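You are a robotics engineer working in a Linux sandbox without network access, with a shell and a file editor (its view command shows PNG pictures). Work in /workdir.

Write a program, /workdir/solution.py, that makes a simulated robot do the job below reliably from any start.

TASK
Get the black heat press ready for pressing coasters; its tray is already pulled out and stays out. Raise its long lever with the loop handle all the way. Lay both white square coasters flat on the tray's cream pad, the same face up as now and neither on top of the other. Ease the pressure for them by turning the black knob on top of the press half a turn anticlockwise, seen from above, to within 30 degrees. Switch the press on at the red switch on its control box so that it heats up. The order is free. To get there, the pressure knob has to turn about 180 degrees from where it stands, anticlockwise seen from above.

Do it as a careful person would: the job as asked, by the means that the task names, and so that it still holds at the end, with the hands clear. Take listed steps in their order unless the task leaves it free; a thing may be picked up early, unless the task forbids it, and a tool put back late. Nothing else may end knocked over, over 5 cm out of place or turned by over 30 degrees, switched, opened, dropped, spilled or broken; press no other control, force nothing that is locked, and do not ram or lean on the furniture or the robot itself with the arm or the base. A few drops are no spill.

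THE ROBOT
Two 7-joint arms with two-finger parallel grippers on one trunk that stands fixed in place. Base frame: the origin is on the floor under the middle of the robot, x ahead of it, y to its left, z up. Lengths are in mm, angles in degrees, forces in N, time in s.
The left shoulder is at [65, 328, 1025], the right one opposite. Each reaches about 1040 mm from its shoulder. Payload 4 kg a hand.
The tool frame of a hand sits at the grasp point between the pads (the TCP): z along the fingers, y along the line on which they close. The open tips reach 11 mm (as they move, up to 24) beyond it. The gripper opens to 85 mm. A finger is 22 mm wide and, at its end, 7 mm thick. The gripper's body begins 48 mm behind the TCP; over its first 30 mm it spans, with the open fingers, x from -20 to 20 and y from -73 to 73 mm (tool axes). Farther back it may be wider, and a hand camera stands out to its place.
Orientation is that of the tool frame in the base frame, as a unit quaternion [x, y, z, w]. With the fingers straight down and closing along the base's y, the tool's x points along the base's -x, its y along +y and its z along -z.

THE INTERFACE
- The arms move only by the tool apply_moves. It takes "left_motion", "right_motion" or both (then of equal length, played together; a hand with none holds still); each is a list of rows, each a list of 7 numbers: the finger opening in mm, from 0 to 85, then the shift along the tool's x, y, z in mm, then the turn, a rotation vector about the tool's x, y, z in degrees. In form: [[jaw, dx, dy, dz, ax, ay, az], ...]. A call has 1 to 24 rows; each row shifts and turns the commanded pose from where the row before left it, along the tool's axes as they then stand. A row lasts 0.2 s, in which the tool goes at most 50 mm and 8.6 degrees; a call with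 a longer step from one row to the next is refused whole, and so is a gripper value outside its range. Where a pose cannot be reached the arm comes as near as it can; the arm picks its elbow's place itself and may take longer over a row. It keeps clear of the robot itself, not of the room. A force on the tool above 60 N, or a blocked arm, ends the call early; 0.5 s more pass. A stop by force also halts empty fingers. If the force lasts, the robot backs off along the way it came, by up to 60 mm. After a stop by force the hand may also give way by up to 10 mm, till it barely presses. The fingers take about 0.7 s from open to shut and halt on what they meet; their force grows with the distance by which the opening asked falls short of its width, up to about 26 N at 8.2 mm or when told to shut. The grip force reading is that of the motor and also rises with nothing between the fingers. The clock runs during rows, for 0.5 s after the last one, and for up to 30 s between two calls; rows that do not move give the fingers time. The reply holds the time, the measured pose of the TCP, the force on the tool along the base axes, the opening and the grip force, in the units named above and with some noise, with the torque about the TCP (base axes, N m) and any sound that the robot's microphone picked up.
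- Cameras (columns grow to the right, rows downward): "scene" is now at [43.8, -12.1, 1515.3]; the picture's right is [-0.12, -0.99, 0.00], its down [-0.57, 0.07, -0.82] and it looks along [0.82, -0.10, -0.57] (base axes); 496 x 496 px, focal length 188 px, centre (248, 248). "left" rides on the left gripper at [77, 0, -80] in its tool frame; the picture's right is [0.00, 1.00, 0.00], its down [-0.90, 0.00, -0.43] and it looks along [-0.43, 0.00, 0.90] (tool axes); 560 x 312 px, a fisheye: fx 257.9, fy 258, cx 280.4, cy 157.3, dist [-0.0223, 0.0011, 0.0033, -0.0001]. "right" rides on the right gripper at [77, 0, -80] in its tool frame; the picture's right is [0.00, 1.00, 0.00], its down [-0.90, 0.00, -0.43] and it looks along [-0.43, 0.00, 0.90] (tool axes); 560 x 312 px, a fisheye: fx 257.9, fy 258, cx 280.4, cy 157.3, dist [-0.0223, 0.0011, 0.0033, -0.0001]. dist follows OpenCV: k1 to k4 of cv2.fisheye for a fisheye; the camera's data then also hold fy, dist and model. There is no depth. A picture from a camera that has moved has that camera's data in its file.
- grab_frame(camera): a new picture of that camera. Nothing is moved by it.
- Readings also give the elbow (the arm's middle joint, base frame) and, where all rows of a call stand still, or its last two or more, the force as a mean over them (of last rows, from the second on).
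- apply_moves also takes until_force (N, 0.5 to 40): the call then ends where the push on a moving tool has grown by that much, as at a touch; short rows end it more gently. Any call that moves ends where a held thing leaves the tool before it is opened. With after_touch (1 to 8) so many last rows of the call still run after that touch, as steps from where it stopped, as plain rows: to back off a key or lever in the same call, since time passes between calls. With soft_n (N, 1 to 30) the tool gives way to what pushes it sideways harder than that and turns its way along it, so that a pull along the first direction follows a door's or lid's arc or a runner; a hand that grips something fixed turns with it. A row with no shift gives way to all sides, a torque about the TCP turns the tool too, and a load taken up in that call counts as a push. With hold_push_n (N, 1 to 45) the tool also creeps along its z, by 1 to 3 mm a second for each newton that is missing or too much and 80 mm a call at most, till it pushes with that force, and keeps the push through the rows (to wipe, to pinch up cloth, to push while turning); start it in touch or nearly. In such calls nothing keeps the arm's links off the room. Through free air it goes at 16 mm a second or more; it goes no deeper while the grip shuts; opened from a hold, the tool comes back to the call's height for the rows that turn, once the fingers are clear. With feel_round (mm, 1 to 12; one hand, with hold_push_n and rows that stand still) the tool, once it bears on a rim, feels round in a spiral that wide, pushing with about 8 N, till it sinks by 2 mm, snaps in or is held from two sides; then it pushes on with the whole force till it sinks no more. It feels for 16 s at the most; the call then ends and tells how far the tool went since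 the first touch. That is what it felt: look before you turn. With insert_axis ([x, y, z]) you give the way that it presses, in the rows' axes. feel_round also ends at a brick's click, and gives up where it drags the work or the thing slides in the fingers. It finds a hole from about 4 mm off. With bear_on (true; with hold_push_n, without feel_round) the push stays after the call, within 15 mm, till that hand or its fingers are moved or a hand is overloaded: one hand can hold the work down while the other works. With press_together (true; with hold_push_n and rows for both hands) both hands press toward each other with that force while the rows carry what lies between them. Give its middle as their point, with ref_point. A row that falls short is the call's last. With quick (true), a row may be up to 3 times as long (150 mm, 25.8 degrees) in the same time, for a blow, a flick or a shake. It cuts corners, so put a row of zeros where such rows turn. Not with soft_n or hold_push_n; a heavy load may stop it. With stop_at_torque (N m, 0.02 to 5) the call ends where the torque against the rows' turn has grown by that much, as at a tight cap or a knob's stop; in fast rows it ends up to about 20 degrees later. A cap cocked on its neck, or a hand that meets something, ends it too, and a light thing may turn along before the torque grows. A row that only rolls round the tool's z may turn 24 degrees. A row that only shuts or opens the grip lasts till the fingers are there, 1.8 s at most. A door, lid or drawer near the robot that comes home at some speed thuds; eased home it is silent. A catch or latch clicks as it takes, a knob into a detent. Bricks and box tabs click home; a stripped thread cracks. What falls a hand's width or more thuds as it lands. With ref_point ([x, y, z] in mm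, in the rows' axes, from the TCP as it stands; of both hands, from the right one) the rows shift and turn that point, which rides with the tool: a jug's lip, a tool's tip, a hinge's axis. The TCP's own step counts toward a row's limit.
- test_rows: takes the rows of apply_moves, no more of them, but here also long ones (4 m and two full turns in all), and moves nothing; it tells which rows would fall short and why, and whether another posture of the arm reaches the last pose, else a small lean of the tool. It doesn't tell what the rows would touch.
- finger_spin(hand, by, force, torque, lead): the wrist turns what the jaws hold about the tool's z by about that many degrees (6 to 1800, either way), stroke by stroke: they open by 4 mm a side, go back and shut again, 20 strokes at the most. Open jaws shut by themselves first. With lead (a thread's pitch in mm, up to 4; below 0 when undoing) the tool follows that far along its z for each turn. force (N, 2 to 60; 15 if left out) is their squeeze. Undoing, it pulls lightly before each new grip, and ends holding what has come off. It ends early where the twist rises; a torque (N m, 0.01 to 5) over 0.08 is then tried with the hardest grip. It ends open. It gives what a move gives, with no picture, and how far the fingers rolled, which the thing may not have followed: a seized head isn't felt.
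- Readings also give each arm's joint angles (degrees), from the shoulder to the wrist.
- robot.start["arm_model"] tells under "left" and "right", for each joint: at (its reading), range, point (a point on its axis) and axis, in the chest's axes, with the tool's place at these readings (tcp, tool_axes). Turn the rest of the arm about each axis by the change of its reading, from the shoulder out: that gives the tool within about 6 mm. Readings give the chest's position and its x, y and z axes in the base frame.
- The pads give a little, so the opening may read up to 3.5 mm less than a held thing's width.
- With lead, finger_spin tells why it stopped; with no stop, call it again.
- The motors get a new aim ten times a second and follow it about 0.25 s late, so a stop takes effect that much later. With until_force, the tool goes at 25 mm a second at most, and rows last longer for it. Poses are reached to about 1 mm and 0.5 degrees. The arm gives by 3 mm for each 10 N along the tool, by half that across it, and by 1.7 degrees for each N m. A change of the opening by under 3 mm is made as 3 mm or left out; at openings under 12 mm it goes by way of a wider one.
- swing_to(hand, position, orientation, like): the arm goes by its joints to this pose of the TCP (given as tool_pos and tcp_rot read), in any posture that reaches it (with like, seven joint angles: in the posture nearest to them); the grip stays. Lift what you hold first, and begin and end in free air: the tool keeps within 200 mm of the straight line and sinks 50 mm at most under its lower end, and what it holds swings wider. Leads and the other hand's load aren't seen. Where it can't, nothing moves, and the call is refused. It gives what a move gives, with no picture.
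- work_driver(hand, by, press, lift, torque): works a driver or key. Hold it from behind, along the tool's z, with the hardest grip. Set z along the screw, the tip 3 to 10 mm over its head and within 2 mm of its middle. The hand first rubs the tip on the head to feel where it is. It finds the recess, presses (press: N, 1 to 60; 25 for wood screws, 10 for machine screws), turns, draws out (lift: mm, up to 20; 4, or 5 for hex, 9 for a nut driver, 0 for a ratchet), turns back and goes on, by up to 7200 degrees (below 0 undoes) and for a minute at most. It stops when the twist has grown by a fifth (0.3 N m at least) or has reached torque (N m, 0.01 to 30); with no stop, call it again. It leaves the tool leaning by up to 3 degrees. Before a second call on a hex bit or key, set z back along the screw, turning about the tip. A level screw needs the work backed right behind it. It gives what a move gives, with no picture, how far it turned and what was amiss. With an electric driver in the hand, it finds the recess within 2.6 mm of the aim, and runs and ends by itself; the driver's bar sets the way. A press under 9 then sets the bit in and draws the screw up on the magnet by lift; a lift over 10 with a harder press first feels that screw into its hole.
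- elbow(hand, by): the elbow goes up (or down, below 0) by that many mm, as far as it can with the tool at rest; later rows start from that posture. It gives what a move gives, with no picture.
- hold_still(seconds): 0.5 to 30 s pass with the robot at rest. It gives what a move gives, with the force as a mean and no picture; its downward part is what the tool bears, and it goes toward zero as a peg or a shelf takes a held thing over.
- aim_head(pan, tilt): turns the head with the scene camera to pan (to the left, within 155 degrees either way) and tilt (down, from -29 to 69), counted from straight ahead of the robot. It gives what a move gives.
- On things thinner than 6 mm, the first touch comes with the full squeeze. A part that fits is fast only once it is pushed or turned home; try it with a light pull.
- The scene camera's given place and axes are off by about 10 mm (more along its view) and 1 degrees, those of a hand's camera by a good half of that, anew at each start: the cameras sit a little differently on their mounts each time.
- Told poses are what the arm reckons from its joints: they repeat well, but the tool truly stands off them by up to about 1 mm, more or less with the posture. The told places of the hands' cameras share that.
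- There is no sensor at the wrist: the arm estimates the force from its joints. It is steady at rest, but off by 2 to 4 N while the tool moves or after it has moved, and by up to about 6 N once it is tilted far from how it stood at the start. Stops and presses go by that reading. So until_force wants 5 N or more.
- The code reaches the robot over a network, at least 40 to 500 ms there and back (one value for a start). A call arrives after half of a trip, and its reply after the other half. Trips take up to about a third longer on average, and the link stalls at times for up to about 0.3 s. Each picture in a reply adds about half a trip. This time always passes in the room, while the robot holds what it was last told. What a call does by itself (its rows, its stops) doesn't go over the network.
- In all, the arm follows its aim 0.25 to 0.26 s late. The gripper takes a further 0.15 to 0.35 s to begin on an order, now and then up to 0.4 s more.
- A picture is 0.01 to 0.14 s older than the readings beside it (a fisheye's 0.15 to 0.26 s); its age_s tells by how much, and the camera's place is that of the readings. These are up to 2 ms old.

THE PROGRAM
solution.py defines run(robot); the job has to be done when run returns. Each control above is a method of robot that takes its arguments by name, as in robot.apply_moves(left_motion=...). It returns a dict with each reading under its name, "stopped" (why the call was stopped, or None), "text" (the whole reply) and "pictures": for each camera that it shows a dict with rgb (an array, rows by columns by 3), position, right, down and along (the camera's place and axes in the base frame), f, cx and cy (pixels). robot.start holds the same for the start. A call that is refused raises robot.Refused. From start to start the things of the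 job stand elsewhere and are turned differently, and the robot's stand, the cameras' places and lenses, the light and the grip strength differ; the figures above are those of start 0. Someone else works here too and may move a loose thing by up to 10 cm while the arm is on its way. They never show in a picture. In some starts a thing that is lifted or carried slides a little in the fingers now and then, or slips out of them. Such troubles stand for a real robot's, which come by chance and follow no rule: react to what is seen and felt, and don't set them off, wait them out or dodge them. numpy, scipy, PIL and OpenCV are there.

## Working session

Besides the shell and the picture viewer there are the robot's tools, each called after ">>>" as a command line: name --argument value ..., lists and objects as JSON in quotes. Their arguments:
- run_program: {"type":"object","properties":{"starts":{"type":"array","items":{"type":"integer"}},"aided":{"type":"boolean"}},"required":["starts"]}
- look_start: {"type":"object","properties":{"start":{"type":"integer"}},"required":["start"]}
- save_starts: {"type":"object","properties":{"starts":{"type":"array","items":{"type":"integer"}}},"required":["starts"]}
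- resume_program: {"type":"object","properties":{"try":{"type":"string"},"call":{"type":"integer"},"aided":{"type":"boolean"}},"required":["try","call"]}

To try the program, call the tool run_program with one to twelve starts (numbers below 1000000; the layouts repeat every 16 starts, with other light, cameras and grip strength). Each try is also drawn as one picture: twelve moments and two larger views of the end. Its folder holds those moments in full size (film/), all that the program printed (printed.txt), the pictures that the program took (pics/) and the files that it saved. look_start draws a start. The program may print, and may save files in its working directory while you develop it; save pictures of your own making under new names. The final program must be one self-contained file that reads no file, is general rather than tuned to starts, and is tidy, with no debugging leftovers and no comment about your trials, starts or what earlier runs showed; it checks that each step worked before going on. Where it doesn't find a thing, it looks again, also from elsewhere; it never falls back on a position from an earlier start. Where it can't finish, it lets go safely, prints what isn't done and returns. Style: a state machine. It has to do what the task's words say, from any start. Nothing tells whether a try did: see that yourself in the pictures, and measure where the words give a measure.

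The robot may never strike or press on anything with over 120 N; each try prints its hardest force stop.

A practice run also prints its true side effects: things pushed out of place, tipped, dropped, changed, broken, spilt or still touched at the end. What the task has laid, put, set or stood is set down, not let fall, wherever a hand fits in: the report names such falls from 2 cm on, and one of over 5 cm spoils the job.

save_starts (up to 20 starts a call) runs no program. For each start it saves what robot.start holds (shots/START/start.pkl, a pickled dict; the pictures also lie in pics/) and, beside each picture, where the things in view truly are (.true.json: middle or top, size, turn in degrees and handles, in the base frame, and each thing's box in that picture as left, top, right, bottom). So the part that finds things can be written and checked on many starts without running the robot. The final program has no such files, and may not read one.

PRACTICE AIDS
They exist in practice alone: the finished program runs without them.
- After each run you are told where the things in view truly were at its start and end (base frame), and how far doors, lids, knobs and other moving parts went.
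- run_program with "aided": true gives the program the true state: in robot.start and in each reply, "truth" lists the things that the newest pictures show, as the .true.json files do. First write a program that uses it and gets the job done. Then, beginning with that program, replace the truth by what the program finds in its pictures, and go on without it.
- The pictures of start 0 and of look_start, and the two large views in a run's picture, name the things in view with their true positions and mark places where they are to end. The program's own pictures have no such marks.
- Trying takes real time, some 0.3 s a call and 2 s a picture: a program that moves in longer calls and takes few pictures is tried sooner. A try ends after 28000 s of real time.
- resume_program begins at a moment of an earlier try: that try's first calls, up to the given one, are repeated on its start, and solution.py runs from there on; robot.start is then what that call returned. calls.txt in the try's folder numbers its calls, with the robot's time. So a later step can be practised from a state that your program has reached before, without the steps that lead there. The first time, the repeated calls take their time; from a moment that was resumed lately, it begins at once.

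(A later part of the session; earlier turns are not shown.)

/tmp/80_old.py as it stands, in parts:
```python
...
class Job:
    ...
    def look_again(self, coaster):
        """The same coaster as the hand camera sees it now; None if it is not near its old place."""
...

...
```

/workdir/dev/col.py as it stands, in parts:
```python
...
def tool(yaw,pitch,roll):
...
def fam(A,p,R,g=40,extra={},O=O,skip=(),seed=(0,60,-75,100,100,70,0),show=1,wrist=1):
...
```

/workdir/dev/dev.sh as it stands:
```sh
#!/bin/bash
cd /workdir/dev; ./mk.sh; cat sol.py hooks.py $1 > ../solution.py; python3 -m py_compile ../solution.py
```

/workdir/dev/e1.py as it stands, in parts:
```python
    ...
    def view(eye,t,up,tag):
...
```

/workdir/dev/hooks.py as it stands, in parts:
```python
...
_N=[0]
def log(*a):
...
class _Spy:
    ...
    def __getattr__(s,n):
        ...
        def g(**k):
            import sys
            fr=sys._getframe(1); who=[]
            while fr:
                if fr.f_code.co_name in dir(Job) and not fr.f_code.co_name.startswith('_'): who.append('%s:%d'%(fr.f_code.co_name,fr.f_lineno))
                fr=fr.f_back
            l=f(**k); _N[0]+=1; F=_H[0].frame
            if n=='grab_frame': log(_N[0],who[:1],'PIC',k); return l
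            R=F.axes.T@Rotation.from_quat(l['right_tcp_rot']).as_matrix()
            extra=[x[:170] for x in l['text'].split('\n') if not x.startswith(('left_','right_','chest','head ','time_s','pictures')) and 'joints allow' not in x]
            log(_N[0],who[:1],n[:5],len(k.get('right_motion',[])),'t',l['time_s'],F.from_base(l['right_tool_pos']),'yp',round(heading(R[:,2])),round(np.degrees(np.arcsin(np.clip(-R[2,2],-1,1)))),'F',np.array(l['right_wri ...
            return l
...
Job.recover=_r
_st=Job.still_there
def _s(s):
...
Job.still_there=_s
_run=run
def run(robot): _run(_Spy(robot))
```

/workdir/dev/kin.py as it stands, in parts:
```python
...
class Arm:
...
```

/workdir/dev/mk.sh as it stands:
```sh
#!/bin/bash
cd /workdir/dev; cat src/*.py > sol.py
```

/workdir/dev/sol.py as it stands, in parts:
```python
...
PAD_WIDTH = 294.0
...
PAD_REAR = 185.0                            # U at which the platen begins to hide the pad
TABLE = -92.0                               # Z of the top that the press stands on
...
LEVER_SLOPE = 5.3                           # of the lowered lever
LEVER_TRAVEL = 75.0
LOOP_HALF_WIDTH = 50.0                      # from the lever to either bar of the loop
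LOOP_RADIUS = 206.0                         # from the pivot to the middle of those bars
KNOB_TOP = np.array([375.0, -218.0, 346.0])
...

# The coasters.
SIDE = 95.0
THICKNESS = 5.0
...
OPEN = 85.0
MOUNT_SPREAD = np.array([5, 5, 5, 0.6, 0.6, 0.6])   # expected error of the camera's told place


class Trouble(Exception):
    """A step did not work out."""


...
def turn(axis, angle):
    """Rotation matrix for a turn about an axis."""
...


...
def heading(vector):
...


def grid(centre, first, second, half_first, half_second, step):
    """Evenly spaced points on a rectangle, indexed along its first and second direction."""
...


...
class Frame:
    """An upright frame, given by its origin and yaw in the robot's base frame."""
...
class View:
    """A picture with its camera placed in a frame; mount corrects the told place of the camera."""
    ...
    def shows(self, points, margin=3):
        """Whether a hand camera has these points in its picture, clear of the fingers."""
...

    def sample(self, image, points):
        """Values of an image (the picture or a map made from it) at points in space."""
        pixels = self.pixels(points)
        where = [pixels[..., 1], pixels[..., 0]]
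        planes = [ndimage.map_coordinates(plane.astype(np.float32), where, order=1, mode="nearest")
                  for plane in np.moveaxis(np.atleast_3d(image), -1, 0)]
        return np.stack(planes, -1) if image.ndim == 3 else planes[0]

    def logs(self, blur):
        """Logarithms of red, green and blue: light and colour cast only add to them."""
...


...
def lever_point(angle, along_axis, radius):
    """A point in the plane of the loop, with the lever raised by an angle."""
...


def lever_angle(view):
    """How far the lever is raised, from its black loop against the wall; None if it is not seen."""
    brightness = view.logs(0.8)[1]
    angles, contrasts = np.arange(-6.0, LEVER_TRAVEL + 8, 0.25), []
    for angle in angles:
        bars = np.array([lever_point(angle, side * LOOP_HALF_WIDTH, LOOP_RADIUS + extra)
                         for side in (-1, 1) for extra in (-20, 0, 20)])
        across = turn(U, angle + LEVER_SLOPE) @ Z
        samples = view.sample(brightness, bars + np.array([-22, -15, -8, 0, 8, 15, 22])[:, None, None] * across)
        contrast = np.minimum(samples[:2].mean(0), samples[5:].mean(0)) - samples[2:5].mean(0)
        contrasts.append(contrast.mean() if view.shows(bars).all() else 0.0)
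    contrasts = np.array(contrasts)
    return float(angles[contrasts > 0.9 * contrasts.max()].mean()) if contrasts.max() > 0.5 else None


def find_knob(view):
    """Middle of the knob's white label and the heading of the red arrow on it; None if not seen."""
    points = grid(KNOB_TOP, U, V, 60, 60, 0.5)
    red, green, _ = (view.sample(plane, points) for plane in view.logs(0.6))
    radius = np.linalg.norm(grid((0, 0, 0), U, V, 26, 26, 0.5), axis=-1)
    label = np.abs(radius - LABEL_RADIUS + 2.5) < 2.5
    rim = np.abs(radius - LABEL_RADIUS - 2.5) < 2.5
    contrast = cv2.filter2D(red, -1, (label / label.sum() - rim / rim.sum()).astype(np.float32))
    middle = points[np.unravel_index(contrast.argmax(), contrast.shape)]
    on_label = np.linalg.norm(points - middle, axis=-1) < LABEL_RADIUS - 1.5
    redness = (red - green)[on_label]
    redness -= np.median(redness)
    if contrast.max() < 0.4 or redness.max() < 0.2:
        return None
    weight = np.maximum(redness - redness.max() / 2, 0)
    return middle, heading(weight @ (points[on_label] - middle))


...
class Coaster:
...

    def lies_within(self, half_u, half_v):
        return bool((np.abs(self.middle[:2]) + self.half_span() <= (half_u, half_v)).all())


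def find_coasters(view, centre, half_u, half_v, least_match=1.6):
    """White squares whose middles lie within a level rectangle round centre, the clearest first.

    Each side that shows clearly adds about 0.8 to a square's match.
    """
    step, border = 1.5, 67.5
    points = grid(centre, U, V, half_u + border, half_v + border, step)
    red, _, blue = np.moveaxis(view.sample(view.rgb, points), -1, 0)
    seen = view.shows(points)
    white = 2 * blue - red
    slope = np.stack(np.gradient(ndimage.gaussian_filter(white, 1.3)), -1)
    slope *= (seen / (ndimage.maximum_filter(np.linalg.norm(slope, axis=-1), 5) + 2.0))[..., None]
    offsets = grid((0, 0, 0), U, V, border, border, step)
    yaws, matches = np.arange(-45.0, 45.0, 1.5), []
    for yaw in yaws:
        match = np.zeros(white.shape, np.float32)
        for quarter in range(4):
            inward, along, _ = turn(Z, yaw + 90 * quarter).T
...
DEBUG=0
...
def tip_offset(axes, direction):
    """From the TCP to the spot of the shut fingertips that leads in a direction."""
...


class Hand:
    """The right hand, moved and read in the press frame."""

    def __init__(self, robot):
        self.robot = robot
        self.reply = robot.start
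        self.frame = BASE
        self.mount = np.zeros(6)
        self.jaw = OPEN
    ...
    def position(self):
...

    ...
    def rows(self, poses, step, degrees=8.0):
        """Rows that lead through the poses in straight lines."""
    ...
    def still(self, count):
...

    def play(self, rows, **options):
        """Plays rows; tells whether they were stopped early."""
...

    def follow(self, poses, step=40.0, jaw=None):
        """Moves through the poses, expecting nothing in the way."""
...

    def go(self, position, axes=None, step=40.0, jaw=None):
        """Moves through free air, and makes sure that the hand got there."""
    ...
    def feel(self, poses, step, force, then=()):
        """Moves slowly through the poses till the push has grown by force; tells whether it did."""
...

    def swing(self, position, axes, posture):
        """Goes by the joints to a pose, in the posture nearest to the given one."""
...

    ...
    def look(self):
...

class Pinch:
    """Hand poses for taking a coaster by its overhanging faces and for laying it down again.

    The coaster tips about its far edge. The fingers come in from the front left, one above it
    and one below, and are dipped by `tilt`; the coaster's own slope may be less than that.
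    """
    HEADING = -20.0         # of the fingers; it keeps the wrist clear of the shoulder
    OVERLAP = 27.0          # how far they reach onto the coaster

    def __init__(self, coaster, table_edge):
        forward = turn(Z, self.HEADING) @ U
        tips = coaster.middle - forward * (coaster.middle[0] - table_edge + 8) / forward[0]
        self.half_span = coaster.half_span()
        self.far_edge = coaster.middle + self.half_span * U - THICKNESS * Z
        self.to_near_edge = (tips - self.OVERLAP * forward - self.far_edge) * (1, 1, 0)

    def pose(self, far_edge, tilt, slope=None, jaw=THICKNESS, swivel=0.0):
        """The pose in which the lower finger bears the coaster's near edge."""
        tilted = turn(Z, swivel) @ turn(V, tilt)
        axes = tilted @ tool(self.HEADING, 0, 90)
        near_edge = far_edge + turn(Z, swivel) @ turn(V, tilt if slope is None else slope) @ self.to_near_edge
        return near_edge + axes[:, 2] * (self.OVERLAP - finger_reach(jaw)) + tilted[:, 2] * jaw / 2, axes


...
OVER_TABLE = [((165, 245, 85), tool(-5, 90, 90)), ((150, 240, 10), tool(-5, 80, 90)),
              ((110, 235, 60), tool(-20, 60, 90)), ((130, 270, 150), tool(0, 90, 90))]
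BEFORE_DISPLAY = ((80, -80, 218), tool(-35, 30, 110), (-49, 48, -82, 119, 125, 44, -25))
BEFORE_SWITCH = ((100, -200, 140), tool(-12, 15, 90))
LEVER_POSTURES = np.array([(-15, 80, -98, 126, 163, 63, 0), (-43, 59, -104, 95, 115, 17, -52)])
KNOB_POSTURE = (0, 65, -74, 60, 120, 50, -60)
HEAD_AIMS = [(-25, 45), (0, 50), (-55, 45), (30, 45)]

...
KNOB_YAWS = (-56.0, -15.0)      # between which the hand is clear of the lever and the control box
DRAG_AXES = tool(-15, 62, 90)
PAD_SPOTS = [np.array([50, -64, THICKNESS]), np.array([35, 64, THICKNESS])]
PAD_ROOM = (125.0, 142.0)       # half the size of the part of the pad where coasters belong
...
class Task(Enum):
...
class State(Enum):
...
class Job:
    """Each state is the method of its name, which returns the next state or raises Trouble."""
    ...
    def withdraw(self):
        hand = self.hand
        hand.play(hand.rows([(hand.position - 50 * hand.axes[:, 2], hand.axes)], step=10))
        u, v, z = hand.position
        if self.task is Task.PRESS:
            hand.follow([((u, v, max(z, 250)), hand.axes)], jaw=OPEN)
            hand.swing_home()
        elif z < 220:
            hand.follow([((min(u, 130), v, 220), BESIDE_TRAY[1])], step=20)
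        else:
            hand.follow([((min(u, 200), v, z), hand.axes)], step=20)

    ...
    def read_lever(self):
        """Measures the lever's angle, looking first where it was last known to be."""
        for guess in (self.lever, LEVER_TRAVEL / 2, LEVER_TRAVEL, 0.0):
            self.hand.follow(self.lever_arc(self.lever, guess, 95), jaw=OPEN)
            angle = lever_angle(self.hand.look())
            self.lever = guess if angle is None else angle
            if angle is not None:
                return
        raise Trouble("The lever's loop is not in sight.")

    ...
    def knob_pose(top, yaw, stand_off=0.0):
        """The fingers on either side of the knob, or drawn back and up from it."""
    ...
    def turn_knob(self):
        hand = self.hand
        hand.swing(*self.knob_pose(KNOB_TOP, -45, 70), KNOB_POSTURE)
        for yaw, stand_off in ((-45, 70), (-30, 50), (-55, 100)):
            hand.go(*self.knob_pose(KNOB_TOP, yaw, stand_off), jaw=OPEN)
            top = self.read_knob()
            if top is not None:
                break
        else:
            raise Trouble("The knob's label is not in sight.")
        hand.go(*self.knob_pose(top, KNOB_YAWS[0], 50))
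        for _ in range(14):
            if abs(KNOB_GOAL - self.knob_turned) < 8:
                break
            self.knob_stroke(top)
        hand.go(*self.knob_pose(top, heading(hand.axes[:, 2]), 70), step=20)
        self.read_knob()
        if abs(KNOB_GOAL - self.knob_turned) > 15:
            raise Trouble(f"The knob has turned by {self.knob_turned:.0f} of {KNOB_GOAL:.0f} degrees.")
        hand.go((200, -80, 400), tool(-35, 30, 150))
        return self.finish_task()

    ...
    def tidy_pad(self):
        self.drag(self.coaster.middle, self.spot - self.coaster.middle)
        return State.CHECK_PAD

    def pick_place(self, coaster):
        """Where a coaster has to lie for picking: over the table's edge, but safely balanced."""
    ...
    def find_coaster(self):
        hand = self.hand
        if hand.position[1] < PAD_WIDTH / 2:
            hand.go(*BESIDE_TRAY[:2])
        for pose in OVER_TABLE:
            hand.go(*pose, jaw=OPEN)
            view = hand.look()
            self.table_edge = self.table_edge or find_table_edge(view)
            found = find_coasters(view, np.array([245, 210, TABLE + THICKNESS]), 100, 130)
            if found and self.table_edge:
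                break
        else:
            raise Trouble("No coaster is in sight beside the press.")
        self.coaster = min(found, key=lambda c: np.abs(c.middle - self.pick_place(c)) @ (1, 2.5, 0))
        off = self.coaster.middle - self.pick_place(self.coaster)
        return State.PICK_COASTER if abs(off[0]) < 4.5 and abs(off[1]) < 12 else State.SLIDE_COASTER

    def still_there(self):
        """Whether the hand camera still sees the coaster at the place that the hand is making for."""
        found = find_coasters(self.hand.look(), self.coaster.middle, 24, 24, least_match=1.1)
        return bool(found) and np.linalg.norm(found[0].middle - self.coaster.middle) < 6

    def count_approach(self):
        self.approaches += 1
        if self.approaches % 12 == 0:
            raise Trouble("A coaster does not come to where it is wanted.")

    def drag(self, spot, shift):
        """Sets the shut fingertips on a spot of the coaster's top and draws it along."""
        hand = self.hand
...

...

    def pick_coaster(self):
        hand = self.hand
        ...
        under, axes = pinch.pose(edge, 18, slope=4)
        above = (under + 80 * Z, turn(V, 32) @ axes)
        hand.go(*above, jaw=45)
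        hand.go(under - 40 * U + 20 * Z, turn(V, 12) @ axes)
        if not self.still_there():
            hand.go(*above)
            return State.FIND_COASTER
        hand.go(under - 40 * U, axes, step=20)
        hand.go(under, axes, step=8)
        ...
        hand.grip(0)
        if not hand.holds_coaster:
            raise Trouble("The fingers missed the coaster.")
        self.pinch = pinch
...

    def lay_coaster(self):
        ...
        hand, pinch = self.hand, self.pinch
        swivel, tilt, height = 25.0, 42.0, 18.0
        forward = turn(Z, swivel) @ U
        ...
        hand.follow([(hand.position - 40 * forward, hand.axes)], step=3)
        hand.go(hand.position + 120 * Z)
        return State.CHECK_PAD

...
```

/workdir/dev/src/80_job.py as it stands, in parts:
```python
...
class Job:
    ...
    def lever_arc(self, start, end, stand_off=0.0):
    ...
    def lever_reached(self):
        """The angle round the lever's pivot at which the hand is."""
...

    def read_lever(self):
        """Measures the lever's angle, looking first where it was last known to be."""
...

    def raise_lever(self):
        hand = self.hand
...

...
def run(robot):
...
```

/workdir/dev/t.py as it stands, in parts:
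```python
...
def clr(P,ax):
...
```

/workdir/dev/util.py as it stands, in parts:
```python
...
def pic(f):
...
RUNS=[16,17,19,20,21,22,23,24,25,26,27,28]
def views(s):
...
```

```bash
cd /workdir/dev; cat >> t.py <<'E'
import col
C=[(-15,62,90),(-25,48,100),(-10,38,120),(-40,36,150),(-55,34,165)]
R=[]
for k in C:
    ax=tool(*k); c=S-tip_offset(ax,-Z); R.append(np.minimum.reduce([clr(c,ax),clr(c+12*Z,ax),clr(c+12*Z-30*ax[:,2],ax),clr(c+12*Z-60*ax[:,2],ax)]))
R=np.array(R)
for i,u in enumerate(us): print(u,' '.join(('ABCDE'[np.argmax(R[:,i,j]>7)] if R[:,i,j].max()>7 else 'abcde'[R[:,i,j].argmax()] if R[:,i,j].max()>2 else '.') for j in range(len(vs))))
for k in C[1:]:
    ax=tool(*k)
    for sp in((190,180),(260,190),(170,300)):
      for Oo in(col.O,col.O2):
        A=col.Arm('right',Oo); p=np.array([*sp,-87.])-tip_offset(ax,-Z)+(0,0,812)
        print(k,sp,end=''); col.fam(A,p,ax,0,col.LEVER_UP,Oo,skip=('tray','platen','cab'),seed=(25,55,-35,115,115,55,-70))
E
sed -i '/^print(.best of all/,/^print((allb/d; /^for y,p,r in/,/^allb=/d' t.py; python3 t.py | cut -c1-130
```

```text
knock -17.142553506985507 -12.512043800052183 ok 8.9457165506969 1.8292430048563482 1.1604150140825844
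170 . . e E E E B B B A A A A A A A A
180 . . e E E E B B B A A A A A A A A
190 . . e E E E B B B A A A A A A A A
200 . . e E E E B B B A A A A A A A A
210 . . e E E E B B B A A A A A A A A
220 . . e E E E B B B A A A A A A A A
230 . . e E E E B B B B A A A A A A A
240 . . e E E E B B B B B A A A A A A
250 . . e E E E B B B B B A A A A A A
260 . . e E e e B B B B B A A A A A A
270 . . e . . d b b c C C A A A A A A
280 . . . . . . . . c C C C C C C C C
290 . . . . . . . . c C C C C C C C C
300 . . . . . . . . . . . . . . . . .
310 . . . . . . . . . . . . . . . . .
320 . . . . . . . . . . . . . . . . .
330 . . . . . . . . . . . . . . . . .
340 . . . . . . . . . . . . . . . . .
(-25, 48, 100) (190, 180)    27 [15, 59, -36, 118, 137, 50, -58] el [ -76.  124. 1245.] {'rolls:hand': 73, 'pink:hand': 108, 'phan
(-25, 48, 100) (190, 180)    27 [22, 60, -37, 118, 132, 55, -60] el [ -55.  110. 1241.] {'rolls:hand': 73, 'pink:hand': 108, 'phan
(-25, 48, 100) (260, 190)    40 [22, 59, -31, 105, 128, 41, -51] el [ -55.  160. 1241.] {'rolls:hand': 3, 'table:hand': 58, 'pink:
(-25, 48, 100) (260, 190)    40 [27, 60, -32, 105, 124, 46, -51] el [ -40.  143. 1239.] {'rolls:hand': 3, 'table:hand': 58, 'pink:
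(-25, 48, 100) (170, 300)    25 [31, 60, -39, 120, 126, 62, -64] el [ -32.  215. 1236.] {'pink:hand': 34, 'rolls:hand': 91, 'table
(-25, 48, 100) (170, 300)    28 [41, 59, -36, 117, 120, 61, -67] el [ -26.  226. 1243.] {'pink:hand': 34, 'rolls:hand': 91, 'table
(-10, 38, 120) (190, 180)    17 [-14, 96, -73, 125, 158, 75, -31] el [-177.  -58.  990.] {'rolls:hand': 98, 'pink:hand': 117, 'pha
(-10, 38, 120) (190, 180)    18 [-2, 85, -63, 127, 157, 76, -51] el [-104.  -55. 1065.] {'rolls:hand': 98, 'pink:hand': 117, 'phan
(-10, 38, 120) (260, 190)    21 [-6, 88, -68, 113, 154, 65, -37] el [-125.  -24. 1044.] {'rolls:hand': 28, 'table:hand': 67, 'pink
(-10, 38, 120) (260, 190)    22 [5, 79, -57, 114, 153, 64, -55] el [ -71.   -9. 1114.] {'rolls:hand': 28, 'table:hand': 67, 'pink:
(-10, 38, 120) (170, 300)    15 [24, 68, -38, 130, 154, 74, -87] el [ -23.  166. 1188.] {'pink:hand': 33, 'rolls:hand': 101, 'tabl
(-10, 38, 120) (170, 300)    17 [33, 68, -40, 128, 147, 77, -88] el [  -5.  169. 1185.] {'pink:hand': 33, 'rolls:hand': 101, 'plat
(-40, 36, 150) (190, 180)    28 [24, 68, -38, 117, 132, 78, -122] el [ -23.  163. 1186.] {'rolls:hand': 64, 'pink:hand': 86, 'tabl
(-40, 36, 150) (190, 180)    29 [31, 69, -39, 116, 127, 81, -123] el [  -7.  157. 1181.] {'rolls:hand': 64, 'pink:hand': 86, 'tabl
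(-40, 36, 150) (260, 190)    41 [30, 67, -33, 104, 127, 67, -116] el [ -14.  200. 1194.] {'rolls:hand': -4, 'table:hand': 55, 'pin
(-40, 36, 150) (260, 190)    43 [36, 67, -34, 102, 122, 70, -116] el [  -3.  190. 1190.] {'rolls:hand': -4, 'table:hand': 55, 'pin
(-40, 36, 150) (170, 300)    30 [44, 67, -37, 115, 118, 82, -129] el [   2.  293. 1191.] {'pink:hand': 31, 'rolls:hand': 81, 'plat
(-40, 36, 150) (170, 300)    34 [50, 68, -38, 111, 112, 83, -128] el [   3.  286. 1186.] {'pink:hand': 31, 'rolls:hand': 81, 'plat
(-55, 34, 165) (190, 180)    34 [33, 69, -36, 107, 116, 82, -141] el [  -2.  220. 1178.] {'rolls:hand': 64, 'pink:hand': 85, 'tabl
(-55, 34, 165) (190, 180)    33 [39, 70, -37, 105, 111, 84, -141] el [   7.  212. 1174.] {'rolls:hand': 64, 'pink:hand': 85, 'tabl
(-55, 34, 165) (260, 190)    40 [35, 71, -35, 93, 113, 77, -130] el [   5.  237. 1167.] {'rolls:hand': -6, 'table:hand': 41, 'pink
(-55, 34, 165) (260, 190)    38 [41, 72, -36, 90, 109, 79, -130] el [  12.  226. 1162.] {'rolls:hand': -6, 'table:hand': 41, 'pink
(-55, 34, 165) (170, 300)    30 [51, 69, -34, 103, 101, 84, -145] el [   4.  342. 1182.] {'pink:hand': 33, 'rolls:hand': 84, 'plat
(-55, 34, 165) (170, 300)    32 [57, 70, -34, 98, 97, 85, -143] el [   1.  333. 1175.] {'pink:hand': 33, 'rolls:hand': 84, 'plate'
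```

```bash
cd /workdir/dev; python3 - <<'E'
def sub(f,a,b,n=1):
    s=open(f).read(); assert s.count(a)>=1,(f,a); open(f,'w').write(s.replace(a,b,n))
def between(f,a,b,new):
    s=open(f).read(); i=s.index(a); j=s.index(b,i); open(f,'w').write(s[:i]+new+s[j:])
sub('src/20_dims.py','''
# The coasters.''','''
# What stands round the coasters: boxes, each given by its lowest and its highest corner.
OBSTACLES = np.array([((-135, -152, -28), (255, 152, 0)),       # the tray
                      ((185, -152, 45), (565, 152, 95)),        # the raised platen
                      ((155, -270, -800), (900, 380, TABLE)),   # the cabinet under the press
                      ((310, 220, -72), (900, 900, -50)),       # the white top beside it
                      ((312, 258, -50), (900, 900, 15)),        # the rack of rolls on that
                      ((270, 258, 15), (900, 900, 260))])

# The coasters.''')
sub('src/20_dims.py','''told place
''','''told place
HAND_BALLS = np.array([                     # that cover the shut hand: x, y, z (tool axes), radius
    (0, 0, 0, 12), (0, 0, -70, 25), (0, 0, -110, 39), (0, 0, -150, 39), (0, 0, -190, 39), (0, 0, -250, 44),
    (0, 18, -20, 13), (0, -18, -20, 13), (0, 40, -40, 13), (0, -40, -40, 13), (0, 50, -57, 14), (0, -50, -57, 14),
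    (83, 0, -92, 22), (-42, 0, -97, 20), (66, 30, -160, 18), (66, -30, -160, 18)], float)
''')
sub('src/30_geometry.py','''    def sample(self, image, points):''','''    def hides(self, points):
        """Whether an obstacle stands between the camera and these points."""
        sight = np.asarray(points, float) - self.eye + 1e-9
        hidden = np.zeros(sight.shape[:-1], bool)
        for low, high in OBSTACLES:
            first, second = (low - self.eye) / sight, (high - self.eye) / sight
            enters, leaves = np.minimum(first, second).max(-1), np.maximum(first, second).min(-1)
            hidden |= np.maximum(enters, 0) < np.minimum(leaves, 1)
        return hidden

    def sample(self, image, points):''')
sub('src/60_coasters.py','seen = view.shows(points)\n','seen = view.shows(points) & ~view.hides(points)\n')
sub('src/60_coasters.py','''    def lies_within(''','''    def covers(self, spot, margin):
        return np.abs((spot - self.middle) @ turn(Z, self.yaw)).max() < SIDE / 2 - margin

    def lies_within(''')
between('src/50_controls.py','def lever_angle(view):','def find_knob','''def lever_angle(view):
    """How far the lever is raised, from its black loop against the wall; None if it is not seen."""
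    brightness = view.logs(0.8)[1]
    angles, contrasts = np.arange(-6.0, LEVER_TRAVEL + 8, 0.25), []
    for angle in angles:
        bars = np.array([[lever_point(angle, side * LOOP_HALF_WIDTH, LOOP_RADIUS + extra)
                          for extra in (-20, 0, 20)] for side in (-1, 1)])
        across = turn(U, angle + LEVER_SLOPE) @ Z
        samples = view.sample(brightness, bars + np.arange(-24, 25, 8)[:, None, None, None] * across).mean(-1)
        wall = min(samples[:2].max(), samples[5:].max())
        contrasts.append((wall - samples[2:5].mean(0)).min() if view.shows(bars).all() else 0.0)
    contrasts = np.array(contrasts)
    return float(angles[contrasts > 0.9 * contrasts.max()].mean()) if contrasts.max() > 0.5 else None


''')
open('src/75_pinch.py','a').write('''

class Touch:
    """The best way to set the shut fingertips on a coaster's top in order to draw it along.

    A steep hand and a spot near the middle are preferred; under the tray or the platen the hand
    has to lie flatter and take the coaster by its rim.
    """
    ATTITUDES = [tool(-15, 62, 90), tool(-25, 48, 100), tool(-10, 38, 120), tool(-40, 32, 180), tool(-58, 30, 180)]

    def __init__(self, coaster, goal):
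        sides = turn(Z, coaster.yaw).T
        spots = grid(coaster.middle, sides[0], sides[1], 36, 36, 6).reshape(-1, 3)
        along_drag = np.linspace(0, 1, 5)[:, None] * (goal - coaster.middle)
        best = -np.inf
        for rank, axes in enumerate(self.ATTITUDES):
            way_in = [12 * Z - 70 * axes[:, 2] + 50 * (Z - U), 12 * Z - 70 * axes[:, 2], 12 * Z]
            path = np.vstack([np.linspace(*way_in[:2], 4), np.linspace(*way_in[1:], 6), along_drag])
            contacts = spots - tip_offset(axes, -Z)
            room = clearance(contacts[:, None] + path, axes).min(1)
            score = np.minimum(room, 7) - 0.04 * np.linalg.norm(spots - coaster.middle, axis=1) - 0.7 * rank
            at = score.argmax()
            if score[at] > best:
                best, self.room = score[at], room[at]
                self.axes, self.spot, self.contact, self.way_in = axes, spots[at], contacts[at], way_in
''')
sub('src/75_pinch.py','class Pinch:','\nclass Pinch:') if False else None
sub('src/70_hand.py','''class Hand:''','''def clearance(positions, axes):
    """Distance from the shut hand to the nearest obstacle, for each of these TCP positions."""
    balls = (positions[..., None, :] + HAND_BALLS[:, :3] @ axes.T)[..., None, :]
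    outside = np.maximum(np.maximum(OBSTACLES[:, 0] - balls, balls - OBSTACLES[:, 1]), 0)
    return (np.linalg.norm(outside, axis=-1) - HAND_BALLS[:, 3:]).min((-1, -2))


class Hand:''')
f='src/80_job.py'
sub(f,'''              ((110, 235, 60), tool(-20, 60, 90)), ((130, 270, 150), tool(0, 90, 90))]
''','''              ((170, 250, -25), tool(-30, 50, 90)), ((185, 250, -45), tool(-45, 40, 150))]
''')
sub(f,'''LEVER_POSTURES = np.array([(-15, 80, -98, 126, 163, 63, 0), (-43, 59, -104, 95, 115, 17, -52)])
KNOB_POSTURE = (0, 65, -74, 60, 120, 50, -60)
''','''BEFORE_KNOB = ((190, -90, 430), tool(-35, 25, 170), (-30, 45, -85, 85, 100, 45, -45))
LEVER_POSTURES = np.array([(-15, 80, -98, 126, 163, 63, 0), (-29, 80, -128, 97, 118, 50, -25)])
''')
sub(f,'DRAG_AXES = tool(-15, 62, 90)\n','')
sub(f,'np.array([50, -64, THICKNESS]), np.array([35, 64, THICKNESS])','np.array([40, -68, THICKNESS]), np.array([40, 66, THICKNESS])')
sub(f,'''        hand.swing(*self.knob_pose(KNOB_TOP, -45, 70), KNOB_POSTURE)
''','''        hand.swing(*BEFORE_KNOB)
''')
sub(f,'hand.go((200, -80, 400), tool(-35, 30, 150))','hand.go(*BEFORE_KNOB[:2])')
sub(f,'''        for guess in (self.lever, LEVER_TRAVEL / 2, LEVER_TRAVEL, 0.0):
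''','''        for guess in (self.lever, *np.linspace(0, LEVER_TRAVEL, 4)):
''')
sub(f,'''        self.drag(self.coaster.middle, self.spot - self.coaster.middle)
''','''        self.drag(self.spot)
''')
sub(f,'np.array([245, 210, TABLE + THICKNESS]), 100, 130)','np.array([250, 220, TABLE + THICKNESS]), 105, 115)')
between(f,'    def still_there(self):','    def count_approach','''    def look_again(self):
        """The coaster as the hand camera sees it now; None if it is no longer near its place."""
        found = find_coasters(self.hand.look(), self.coaster.middle, 24, 24, least_match=1.1)
        return found[0] if found else None

''')
between(f,'    def drag(self','    def pick_coaster','''    def drag(self, goal, least_u=-np.inf):
        """Draws the coaster toward a goal with the fingertips on its top; they stop at least_u."""
        hand = self.hand
        self.count_approach()
        touch = Touch(self.coaster, goal)
        if DEBUG: log('   touch',touch.spot,round(touch.room,1),round(heading(touch.axes[:,2])))
        if touch.room < 0:
            raise Trouble("A coaster lies where the hand does not fit.")
        hand.go(touch.contact + touch.way_in[0], touch.axes, jaw=0)
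        hand.go(touch.contact + touch.way_in[1], touch.axes)
        if hand.feel([(touch.contact + touch.way_in[2], touch.axes)], step=5, force=15):
            raise Trouble("Something is in the hand's way to a coaster.")
        if not hand.feel([(touch.contact - 14 * Z, touch.axes)], step=2, force=7):
            raise Trouble("The fingertips met nothing.")
        coaster = self.look_again()
        if coaster and coaster.covers(touch.spot, margin=4):
            shift = goal - coaster.middle
            shift[0] = max(shift[0], least_u - touch.spot[0])
            press = dict(hold_push_n=7, insert_axis=(-Z @ touch.axes).tolist())
            hand.play(hand.still(3), **press)
            hand.play(hand.rows([(hand.position + shift, hand.axes)], step=4), **press)
        end = hand.position
        hand.follow([(end + touch.way_in[2], touch.axes)], step=5)
        hand.follow([(end + offset, touch.axes) for offset in touch.way_in[1::-1]], step=25)

    def slide_coaster(self):
        self.drag(self.pick_place(self.coaster), least_u=self.table_edge + 10)
        return State.FIND_COASTER

''')
sub(f,'''        above = (under + 80 * Z, turn(V, 32) @ axes)
        hand.go(*above, jaw=45)
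        hand.go(under - 40 * U + 20 * Z, turn(V, 12) @ axes)
        if not self.still_there():
            hand.go(*above)
            return State.FIND_COASTER
''','''        hand.go(under + 70 * Z - 10 * U, turn(V, 30) @ axes, jaw=45)
        coaster = self.look_again()
        if coaster is None or np.linalg.norm(coaster.middle - self.coaster.middle) > 7:
            return State.FIND_COASTER
        hand.go(under - 40 * U + 20 * Z, turn(V, 12) @ axes)
''')
between(f,'        swivel, tilt, height = 25.0','        if not hand.holds_coaster:\n            raise Trouble("The coaster has slipped','''        swivel, tilt, height = 35.0, 42.0, 16.0
        forward = turn(Z, swivel) @ U
        edge = self.spot + (pinch.half_span - 5) * forward - THICKNESS * Z
        if hand.position[1] > PAD_WIDTH / 2:
            lane = PAD_REAR + (13 if Task.LEVER in self.done else -10)
            hand.follow([pinch.pose(pinch.far_edge * (1, 1, 0) + (8, 0, height), tilt),
                         pinch.pose(np.array([lane, 230, height]), tilt),
                         pinch.pose(np.array([lane, 130, height]), tilt),
                         pinch.pose(np.array([PAD_REAR - 30, 110, height]), tilt + 5, swivel=10)], step=25)
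        hand.go(*pinch.pose(edge + height * Z, tilt, swivel=swivel), step=25)
''')
sub(f,'''        hand.go(hand.position + 120 * Z)
''','''        u, v, z = hand.position
        hand.follow([((u, v, z + 80), hand.axes), ((20, 50, 190), hand.axes)])
''')
between('hooks.py','_st=Job.still_there','_run=run','''_st=Job.look_again
def _s(s):
    r=_st(s)
    if r is None or np.linalg.norm(r.middle-s.coaster.middle)>6: print('moved? call',_N[0],s.coaster.middle[:2],r and r.middle[:2]); log('NOT THERE')
    return r
Job.look_again=_s
''')
sub('hooks.py',"'time_s','pictures')","'time_s','pictures','stops so far')")
E
./dev.sh; cat > t.py <<'E'
from util import *
import sol,time,col
from sol import *
F=sol.Frame(np.array([546.5, -278.4,  809.4]),44.485); m=np.array([-5.1, -1.8,  2.9, -0.5,  0.7, -0.2])
P=lambda r,n:sol.View(pic(f'/workdir/runs/{r}/pics/{n:03d}_right.png'),F,m)
print([(n,lever_angle(P('019_start100',n))) for n in (22,294,296,299,302,308,311,313)],[lever_angle(views(s)[9]) for s in RUNS])
for r,n in [('019_start100',258)]+[('020_start100',n) for n in(249,252,254)]:
    print(n,find_coasters(P(r,n),np.array([250, 220, -87.]), 105, 115))
sol.DEBUG=1; sol.log=lambda *a:print(*a[1:],end=' | ')
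for s in RUNS[:12:2]:
    for v in views(s)[7:9]: find_coasters(v,np.array([250, 220, -87.]), 105, 115)
    print()
t=time.time()
for u in range(180,361,20):
    row=[]
    for v in list(range(120,181,10))+[210,250,290]:
        T=Touch(Coaster(np.array([u,v,-87.]),0),np.array([170,np.clip(v,265,290),-87])); k=[i for i,a in enumerate(T.ATTITUDES) if a is T.axes][0]
        row.append('%s%3d(%3d,%3d)'%('ABCDE'[k],T.room,*(T.spot[:2]-(u,v))))
    print(u,*row)
print((time.time()-t)/100)
for Oo in(col.O,col.O2): col.fam(col.Arm('right',Oo),np.array(BEFORE_KNOB[0])+(0,0,812),BEFORE_KNOB[1],85,col.LEVER_UP,Oo,seed=BEFORE_KNOB[2])
E
python3 t.py
```

```text
[(22, -0.25), (294, None), (296, None), (299, None), (302, 7.5), (308, 6.875), (311, 9.875), (313, None)] [0.25, -0.125, 0.375, 0.25, -0.125, 0.125, 0.625, 0.5, 0.625, 0.25, 0.75, -0.125]
258 [Coaster(middle=array([293.5, 145.5, -87. ]), yaw=1.5)]
249 []
252 [Coaster(middle=array([293.5, 141. , -87. ]), yaw=1.5)]
254 [Coaster(middle=array([293.5, 142.5, -87. ]), yaw=1.5)]
[221.5 282. ] 0.0 3.46 True | [268. 165.] 4.5 2.48 True | [221.5 280.5] 0.0 3.41 True | 
[229. 294.] 7.5 3.32 True | [217.  175.5] 0.0 3.24 True | [229. 294.] 9.0 2.84 True | [217.  175.5] 0.0 2.74 True | 
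[202.  295.5] 4.5 3.23 True | [217.  175.5] 1.5 3.16 True | [202.  295.5] 4.5 3.23 True | [217.  175.5] 0.0 2.61 True | 
[221.5 280.5] 0.0 3.52 True | [280. 165.] -1.5 2.35 True | [223.  280.5] 0.0 3.5 True | 
[239.5 292.5] -9.0 3.28 True | [217.  175.5] 0.0 2.98 True | [241. 291.] -9.0 3.24 True | [217. 174.] 0.0 2.45 True | 
[221.5 282. ] 0.0 3.47 True | [266.5 174. ] 0.0 2.45 True | [221.5 282. ] 0.0 3.5 True | 
180 E  7(  0, 30) E 11(  0, 24) E  9(  0, 12) B  8(  0, 30) A  8(  0, 36) A  7(  0, 24) B  8(  0,  0) A 17(  0,  0) A 17(  0,  0) A 17(  0,  0)
200 E  7(  0, 30) E 11(  0, 24) E  9(  0, 12) B  8(  0, 30) A  8(  0, 36) A  7(  0, 24) B  8(  0,  0) A 17(  0,  0) A 17(  0,  0) A 17(  0,  0)
220 E  7(  0, 30) E 11(  0, 24) E  9(  0, 12) B  8(  0, 30) A  8(  0, 36) A  7(  0, 24) B  8(  0,  0) A 17(  0,  0) A 17(  0,  0) A 17(  0,  0)
240 E  7(  0, 30) E 11(  0, 24) E  9(  0, 12) B  8(  0, 30) A  8(-18, 36) B 10(  0, 12) B  8(  0,  0) A 12(  0,  0) A  7(  0,  0) A 10( -6,  0)
260 E  7(  0, 30) E 11(  0, 24) E  9(  0, 12) B  7(  0, 30) B  7(  0, 24) B  7(  0, 12) B  7(  0,  0) A 12(  0,  0) A  7(  0,-12) B  7(  0,  0)
280 E  7(-12, 30) E  8(-12, 24) E  8(-12, 12) B  8(-24, 30) B 11(-24, 24) A  8(-18, 36) A 11(-18, 30) A 11(-18,  0) A  7(-18,-12) C  7(  0,  0)
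300 E  7(-30, 30) E  7(-30, 24) D 10( -6, 36) D 10( -6, 24) D  8( -6, 12) A  8(-36, 36) A  9(-36, 30) A  9(-36,  0) A  6(-36,-12) C 10(-24,  0)
320 E -2(-36, 24) D  2(-12, 36) D  9(-24, 36) D  9(-24, 24) D  8(-24, 12) D  9(-24,  6) C  7(-36, 12) C  8(-36,  0) C  8(-36,  0) C  8(-36,-36)
340 D -7(-18, 36) D  2(-36, 36) D  4(-36, 30) D  4(-36, 18) D  4(-36, 12) D  4(-36,  0) D  4(-36,  0) D  4(-36,-18) D -9(-36,-36) C-11(-36,-24)
360 D -7(-36, 36) D -6(-36, 30) D -6(-36, 18) D -6(-36, 12) D -6(-36,  0) D -6(-36,  0) D -6(-36,-12) D -7(-36,-36) A-22(-18,-30) C-22(-12,  0)
0.053278388977050783
    61 [-36, 38, -85, 84, 89, 45, -49] el [-353.   55. 1361.] {'lev:hand': 101, 'shaft:hand': 150, 'box2:hand': 165, 'arm:hand': 181}
    56 [-34, 34, -86, 89, 90, 47, -56] el [-351.   27. 1376.] {'lev:hand': 101, 'shaft:hand': 150, 'box2:hand': 165, 'arm:hand': 181}
```

```bash
cd /workdir/dev; python3 - <<'E'
def sub(f,a,b,n=1):
    s=open(f).read(); assert s.count(a)>=1,(f,a); open(f,'w').write(s.replace(a,b,n))
def between(f,a,b,new):
    s=open(f).read(); i=s.index(a); j=s.index(b,i); open(f,'w').write(s[:i]+new+s[j:])
f='src/80_job.py'
between(f,'    def read_lever(self):','    def raise_lever','''    def sight_lever(self, guess):
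        """Moves round in front of the loop to where it is guessed to be, and measures its angle."""
        self.hand.follow(self.lever_arc(self.lever_reached(), guess, 95), jaw=OPEN)
        return lever_angle(self.hand.look())

    def read_lever(self):
        """Measures the lever's angle from straight ahead, looking first where it was last seen."""
        for guess in (self.lever, *np.linspace(0, LEVER_TRAVEL, 4)):
            angle = self.sight_lever(guess)
            if angle is not None and abs(angle - guess) > 4:
                angle = self.sight_lever(np.clip(angle, 0, LEVER_TRAVEL))
            if angle is not None:
                self.lever = angle
                return
        raise Trouble("The lever's loop is not in sight.")

''')
sub(f,'touch.room < 0','touch.room < -3')
sub(f,'(-30, 45, -85, 85, 100, 45, -45)','(-35, 40, -85, 86, 92, 46, -52)')
E
./dev.sh; cat > ev.py <<'E'
# ev.py run... : compact view of what the program saw at the end
import sys,re
for r in sys.argv[1:]:
    L=open(f'/workdir/runs/{r}/log.txt').read().split('\n')
    F=[(max(abs(float(x)) for x in re.search(r' F \[(.*?)\]',l)[1].split()),l.split()[0],l.split()[1]) for l in L if ' F [' in l]
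    print(r,'maxF',[(f,n,w[2:-2]) for f,n,w in sorted(F)[-3:]],'heard',[(l.split()[0],l.split('heard: ')[1]) for l in L if 'heard' in l],'reach',[l.split()[0] for l in L if 'out of reach' in l])
E
```

```text
(no output)
```

>>> run_program --starts '[100,103,106]'

```text
start 100: the program ran to its end; ended at 347 s after 171 calls; force stops 0; side effects: none; picture: runs/021_start100/film.png
truly, at the start (base frame, mm): heat press lever middle [704.0, 98.0, 1115.0], turned to -0.0 degrees (shut 0.0, open 75.0); blank coaster middle [537.0, 112.0, 722.0], turned -134.0 degrees; heat press pad top [549.0, -279.0, 812.0], turned -45.0 degrees; blank coaster middle [580.0, 0.0, 722.0], turned -45.0 degrees; pressure knob middle [969.0, -170.0, 1145.0], turned to -0.0 degrees (shut -270.0, open 270.0); red power switch middle [839.0, -292.0, 937.0], turned to -0.0 degrees (shut 0.0, open 22.0); pearl vinyl roll middle [545.0, 401.0, 1018.0], turned -45.0 degrees; roll end cap middle [413.0, 269.0, 908.0], turned -45.0 degrees; opal vinyl roll middle [582.0, 365.0, 1021.0], turned -45.0 degrees; pale vinyl roll middle [541.0, 398.0, 965.0], turned -45.0 degrees; roll end cap middle [451.0, 233.0, 909.0], turned -45.0 degrees; bronze vinyl roll middle [577.0, 361.0, 965.0], turned -45.0 degrees; glitter gold vinyl roll middle [529.0, 385.0, 908.0], turned -45.0 degrees; satin black vinyl roll middle [634.0, 302.0, 1027.0], turned -45.0 degrees; roll end cap middle [555.0, 140.0, 1027.0], turned -45.0 degrees; glitter purple vinyl roll middle [567.0, 350.0, 909.0], turned -45.0 degrees
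truly, at the end (base frame, mm): heat press lever middle [797.0, 4.0, 1259.0], turned to 74.9 degrees (shut 0.0, open 75.0); blank coaster middle [626.0, -290.0, 814.0], turned -101.0 degrees; heat press pad top [549.0, -279.0, 812.0], turned -45.0 degrees; blank coaster middle [530.0, -198.0, 814.0], turned -12.0 degrees; pressure knob middle [969.0, -170.0, 1145.0], turned to -179.4 degrees (shut -270.0, open 270.0); red power switch middle [839.0, -292.0, 938.0], turned to 22.0 degrees (shut 0.0, open 22.0); pearl vinyl roll middle [545.0, 401.0, 1018.0], turned -45.0 degrees; roll end cap middle [413.0, 269.0, 908.0], turned -45.0 degrees; opal vinyl roll middle [582.0, 365.0, 1021.0], turned -45.0 degrees; pale vinyl roll middle [541.0, 398.0, 965.0], turned -45.0 degrees; roll end cap middle [451.0, 233.0, 909.0], turned -45.0 degrees; bronze vinyl roll middle [577.0, 361.0, 965.0], turned -45.0 degrees; glitter gold vinyl roll middle [529.0, 385.0, 908.0], turned -45.0 degrees; satin black vinyl roll middle [634.0, 302.0, 1027.0], turned -45.0 degrees; roll end cap middle [555.0, 140.0, 1027.0], turned -45.0 degrees; glitter purple vinyl roll middle [567.0, 350.0, 909.0], turned -45.0 degrees
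truly, parts that move: heat press lever turns from 0 (shut) to 75 (open) degrees: -0 at the start, -0 to 75 on the way, 74.9 at the end; pressure knob turns from -270 (shut) to 270 (open) degrees: -0 at the start, -179.9 to 0.8 on the way, -179.4 at the end; red power switch turns from 0 (shut) to 22 (open) degrees: -0 at the start, -0 to 22 on the way, 22 at the end; heat press tray slides from 0 (shut) to 310 (open) mm: 310 at the start, 310 to 310 on the way, 310 at the end; heat press start key slides from 0 (shut) to 2 (open) mm: -0 at the start, -0 to -0 on the way, -0 at the end; heat press minus key slides from 0 (shut) to 2 (open) mm: -0 at the start, -0 to -0 on the way, -0 at the end; heat press plus key slides from 0 (shut) to 2 (open) mm: -0 at the start, -0 to -0 on the way, -0 at the end; toggle link turns from -3 (shut) to 140 (open) degrees: -0 at the start, -0 to 132.8 on the way, 132.7 at the end
The press is ready.

start 103: the program ran to its end; ended at 353 s after 170 calls; force stops 0; side effects: none; picture: runs/021_start103/film.png
truly, at the start (base frame, mm): heat press lever middle [669.0, 134.0, 1115.0], turned to -0.0 degrees (shut 0.0, open 75.0); blank coaster middle [474.0, 113.0, 722.0], turned -45.0 degrees; heat press pad top [514.0, -243.0, 812.0], turned -45.0 degrees; blank coaster middle [596.0, 73.0, 722.0], turned 43.0 degrees; pressure knob middle [934.0, -135.0, 1145.0], turned to -0.0 degrees (shut -270.0, open 270.0); red power switch middle [803.0, -257.0, 937.0], turned to -0.0 degrees (shut 0.0, open 22.0); pearl vinyl roll middle [509.0, 436.0, 1018.0], turned -45.0 degrees; opal vinyl roll middle [547.0, 400.0, 1021.0], turned -45.0 degrees; roll end cap middle [378.0, 304.0, 908.0], turned -45.0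 degrees; pale vinyl roll middle [505.0, 433.0, 965.0], turned -45.0 degrees; roll end cap middle [416.0, 269.0, 909.0], turned -45.0 degrees; roll end cap middle [520.0, 176.0, 1027.0], turned -45.0 degrees; bronze vinyl roll middle [542.0, 396.0, 965.0], turned -45.0 degrees; satin black vinyl roll middle [598.0, 337.0, 1027.0], turned -45.0 degrees; roll end cap middle [511.0, 171.0, 973.0], turned -45.0 degrees; roll end cap middle [471.0, 209.0, 917.0], turned -45.0 degrees
truly, at the end (base frame, mm): heat press lever middle [762.0, 40.0, 1259.0], turned to 74.9 degrees (shut 0.0, open 75.0); blank coaster middle [588.0, -264.0, 814.0], turned -11.0 degrees; heat press pad top [514.0, -243.0, 812.0], turned -45.0 degrees; blank coaster middle [497.0, -161.0, 814.0], turned 75.0 degrees; pressure knob middle [934.0, -135.0, 1145.0], turned to -180.4 degrees (shut -270.0, open 270.0); red power switch middle [804.0, -256.0, 938.0], turned to 22.0 degrees (shut 0.0, open 22.0); pearl vinyl roll middle [509.0, 436.0, 1018.0], turned -45.0 degrees; opal vinyl roll middle [547.0, 400.0, 1021.0], turned -45.0 degrees; roll end cap middle [378.0, 304.0, 908.0], turned -45.0 degrees; pale vinyl roll middle [505.0, 433.0, 965.0], turned -45.0 degrees; roll end cap middle [416.0, 269.0, 909.0], turned -45.0 degrees; roll end cap middle [520.0, 176.0, 1027.0], turned -45.0 degrees; bronze vinyl roll middle [542.0, 396.0, 965.0], turned -45.0 degrees; satin black vinyl roll middle [598.0, 337.0, 1027.0], turned -45.0 degrees; roll end cap middle [511.0, 171.0, 973.0], turned -45.0 degrees; roll end cap middle [471.0, 209.0, 917.0], turned -45.0 degrees
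truly, parts that move: heat press lever turns from 0 (shut) to 75 (open) degrees: -0 at the start, -0 to 75 on the way, 74.9 at the end; pressure knob turns from -270 (shut) to 270 (open) degrees: -0 at the start, -180.7 to 0.5 on the way, -180.4 at the end; red power switch turns from 0 (shut) to 22 (open) degrees: -0 at the start, -0 to 22 on the way, 22 at the end; heat press tray slides from 0 (shut) to 310 (open) mm: 310 at the start, 310 to 310 on the way, 310 at the end; heat press start key slides from 0 (shut) to 2 (open) mm: -0 at the start, -0 to -0 on the way, -0 at the end; toggle link turns from -3 (shut) to 140 (open) degrees: -0 at the start, -0 to 132.8 on the way, 132.7 at the end; heat press swing arm turns from 0 (shut) to 46 (open) degrees: -0 at the start, -0 to -0 on the way, -0 at the end; lifting collar slides from -4 (shut) to 4 (open) mm: 0 at the start, -2 to 0 on the way, -2 at the end
The press is ready.

start 106: the program ran to its end; ended at 334 s after 172 calls; force stops 0; side effects: none; picture: runs/021_start106/film.png
truly, at the start (base frame, mm): heat press lever middle [704.0, 98.0, 1115.0], turned to -0.0 degrees (shut 0.0, open 75.0); blank coaster middle [518.0, 110.0, 722.0], turned -141.0 degrees; heat press pad top [549.0, -279.0, 812.0], turned -45.0 degrees; blank coaster middle [580.0, 0.0, 722.0], turned -45.0 degrees; pressure knob middle [969.0, -170.0, 1145.0], turned to -0.0 degrees (shut -270.0, open 270.0); red power switch middle [839.0, -292.0, 937.0], turned to -0.0 degrees (shut 0.0, open 22.0); pearl vinyl roll middle [545.0, 401.0, 1018.0], turned -45.0 degrees; roll end cap middle [413.0, 269.0, 908.0], turned -45.0 degrees; opal vinyl roll middle [582.0, 365.0, 1021.0], turned -45.0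 degrees; pale vinyl roll middle [541.0, 398.0, 965.0], turned -45.0 degrees; roll end cap middle [451.0, 233.0, 909.0], turned -45.0 degrees; bronze vinyl roll middle [577.0, 361.0, 965.0], turned -45.0 degrees; glitter gold vinyl roll middle [529.0, 385.0, 908.0], turned -45.0 degrees; satin black vinyl roll middle [634.0, 302.0, 1027.0], turned -45.0 degrees; roll end cap middle [555.0, 140.0, 1027.0], turned -45.0 degrees; glitter purple vinyl roll middle [567.0, 350.0, 909.0], turned -45.0 degrees
truly, at the end (base frame, mm): heat press lever middle [797.0, 4.0, 1259.0], turned to 74.9 degrees (shut 0.0, open 75.0); blank coaster middle [625.0, -290.0, 814.0], turned -106.0 degrees; heat press pad top [549.0, -279.0, 812.0], turned -45.0 degrees; blank coaster middle [530.0, -200.0, 814.0], turned -13.0 degrees; pressure knob middle [969.0, -170.0, 1145.0], turned to -180.3 degrees (shut -270.0, open 270.0); red power switch middle [839.0, -292.0, 938.0], turned to 22.0 degrees (shut 0.0, open 22.0); pearl vinyl roll middle [545.0, 401.0, 1018.0], turned -45.0 degrees; roll end cap middle [413.0, 269.0, 908.0], turned -45.0 degrees; opal vinyl roll middle [582.0, 365.0, 1021.0], turned -45.0 degrees; pale vinyl roll middle [541.0, 398.0, 965.0], turned -45.0 degrees; roll end cap middle [451.0, 233.0, 909.0], turned -45.0 degrees; bronze vinyl roll middle [577.0, 361.0, 965.0], turned -45.0 degrees; glitter gold vinyl roll middle [529.0, 385.0, 908.0], turned -45.0 degrees; satin black vinyl roll middle [634.0, 302.0, 1027.0], turned -45.0 degrees; roll end cap middle [555.0, 140.0, 1027.0], turned -45.0 degrees; glitter purple vinyl roll middle [567.0, 350.0, 909.0], turned -45.0 degrees
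truly, parts that move: heat press lever turns from 0 (shut) to 75 (open) degrees: -0 at the start, -0 to 75 on the way, 74.9 at the end; pressure knob turns from -270 (shut) to 270 (open) degrees: -0 at the start, -180.7 to 0.8 on the way, -180.3 at the end; red power switch turns from 0 (shut) to 22 (open) degrees: -0 at the start, -0 to 22 on the way, 22 at the end; heat press tray slides from 0 (shut) to 310 (open) mm: 310 at the start, 310 to 310 on the way, 310 at the end; heat press start key slides from 0 (shut) to 2 (open) mm: -0 at the start, -0 to -0 on the way, -0 at the end; heat press plus key slides from 0 (shut) to 2 (open) mm: -0 at the start, -0 to -0 on the way, -0 at the end; toggle link turns from -3 (shut) to 140 (open) degrees: -0 at the start, -0 to 132.8 on the way, 132.7 at the end; heat press swing arm turns from 0 (shut) to 46 (open) degrees: -0 at the start, -0 to -0 on the way, -0 at the end
The press is ready.
```

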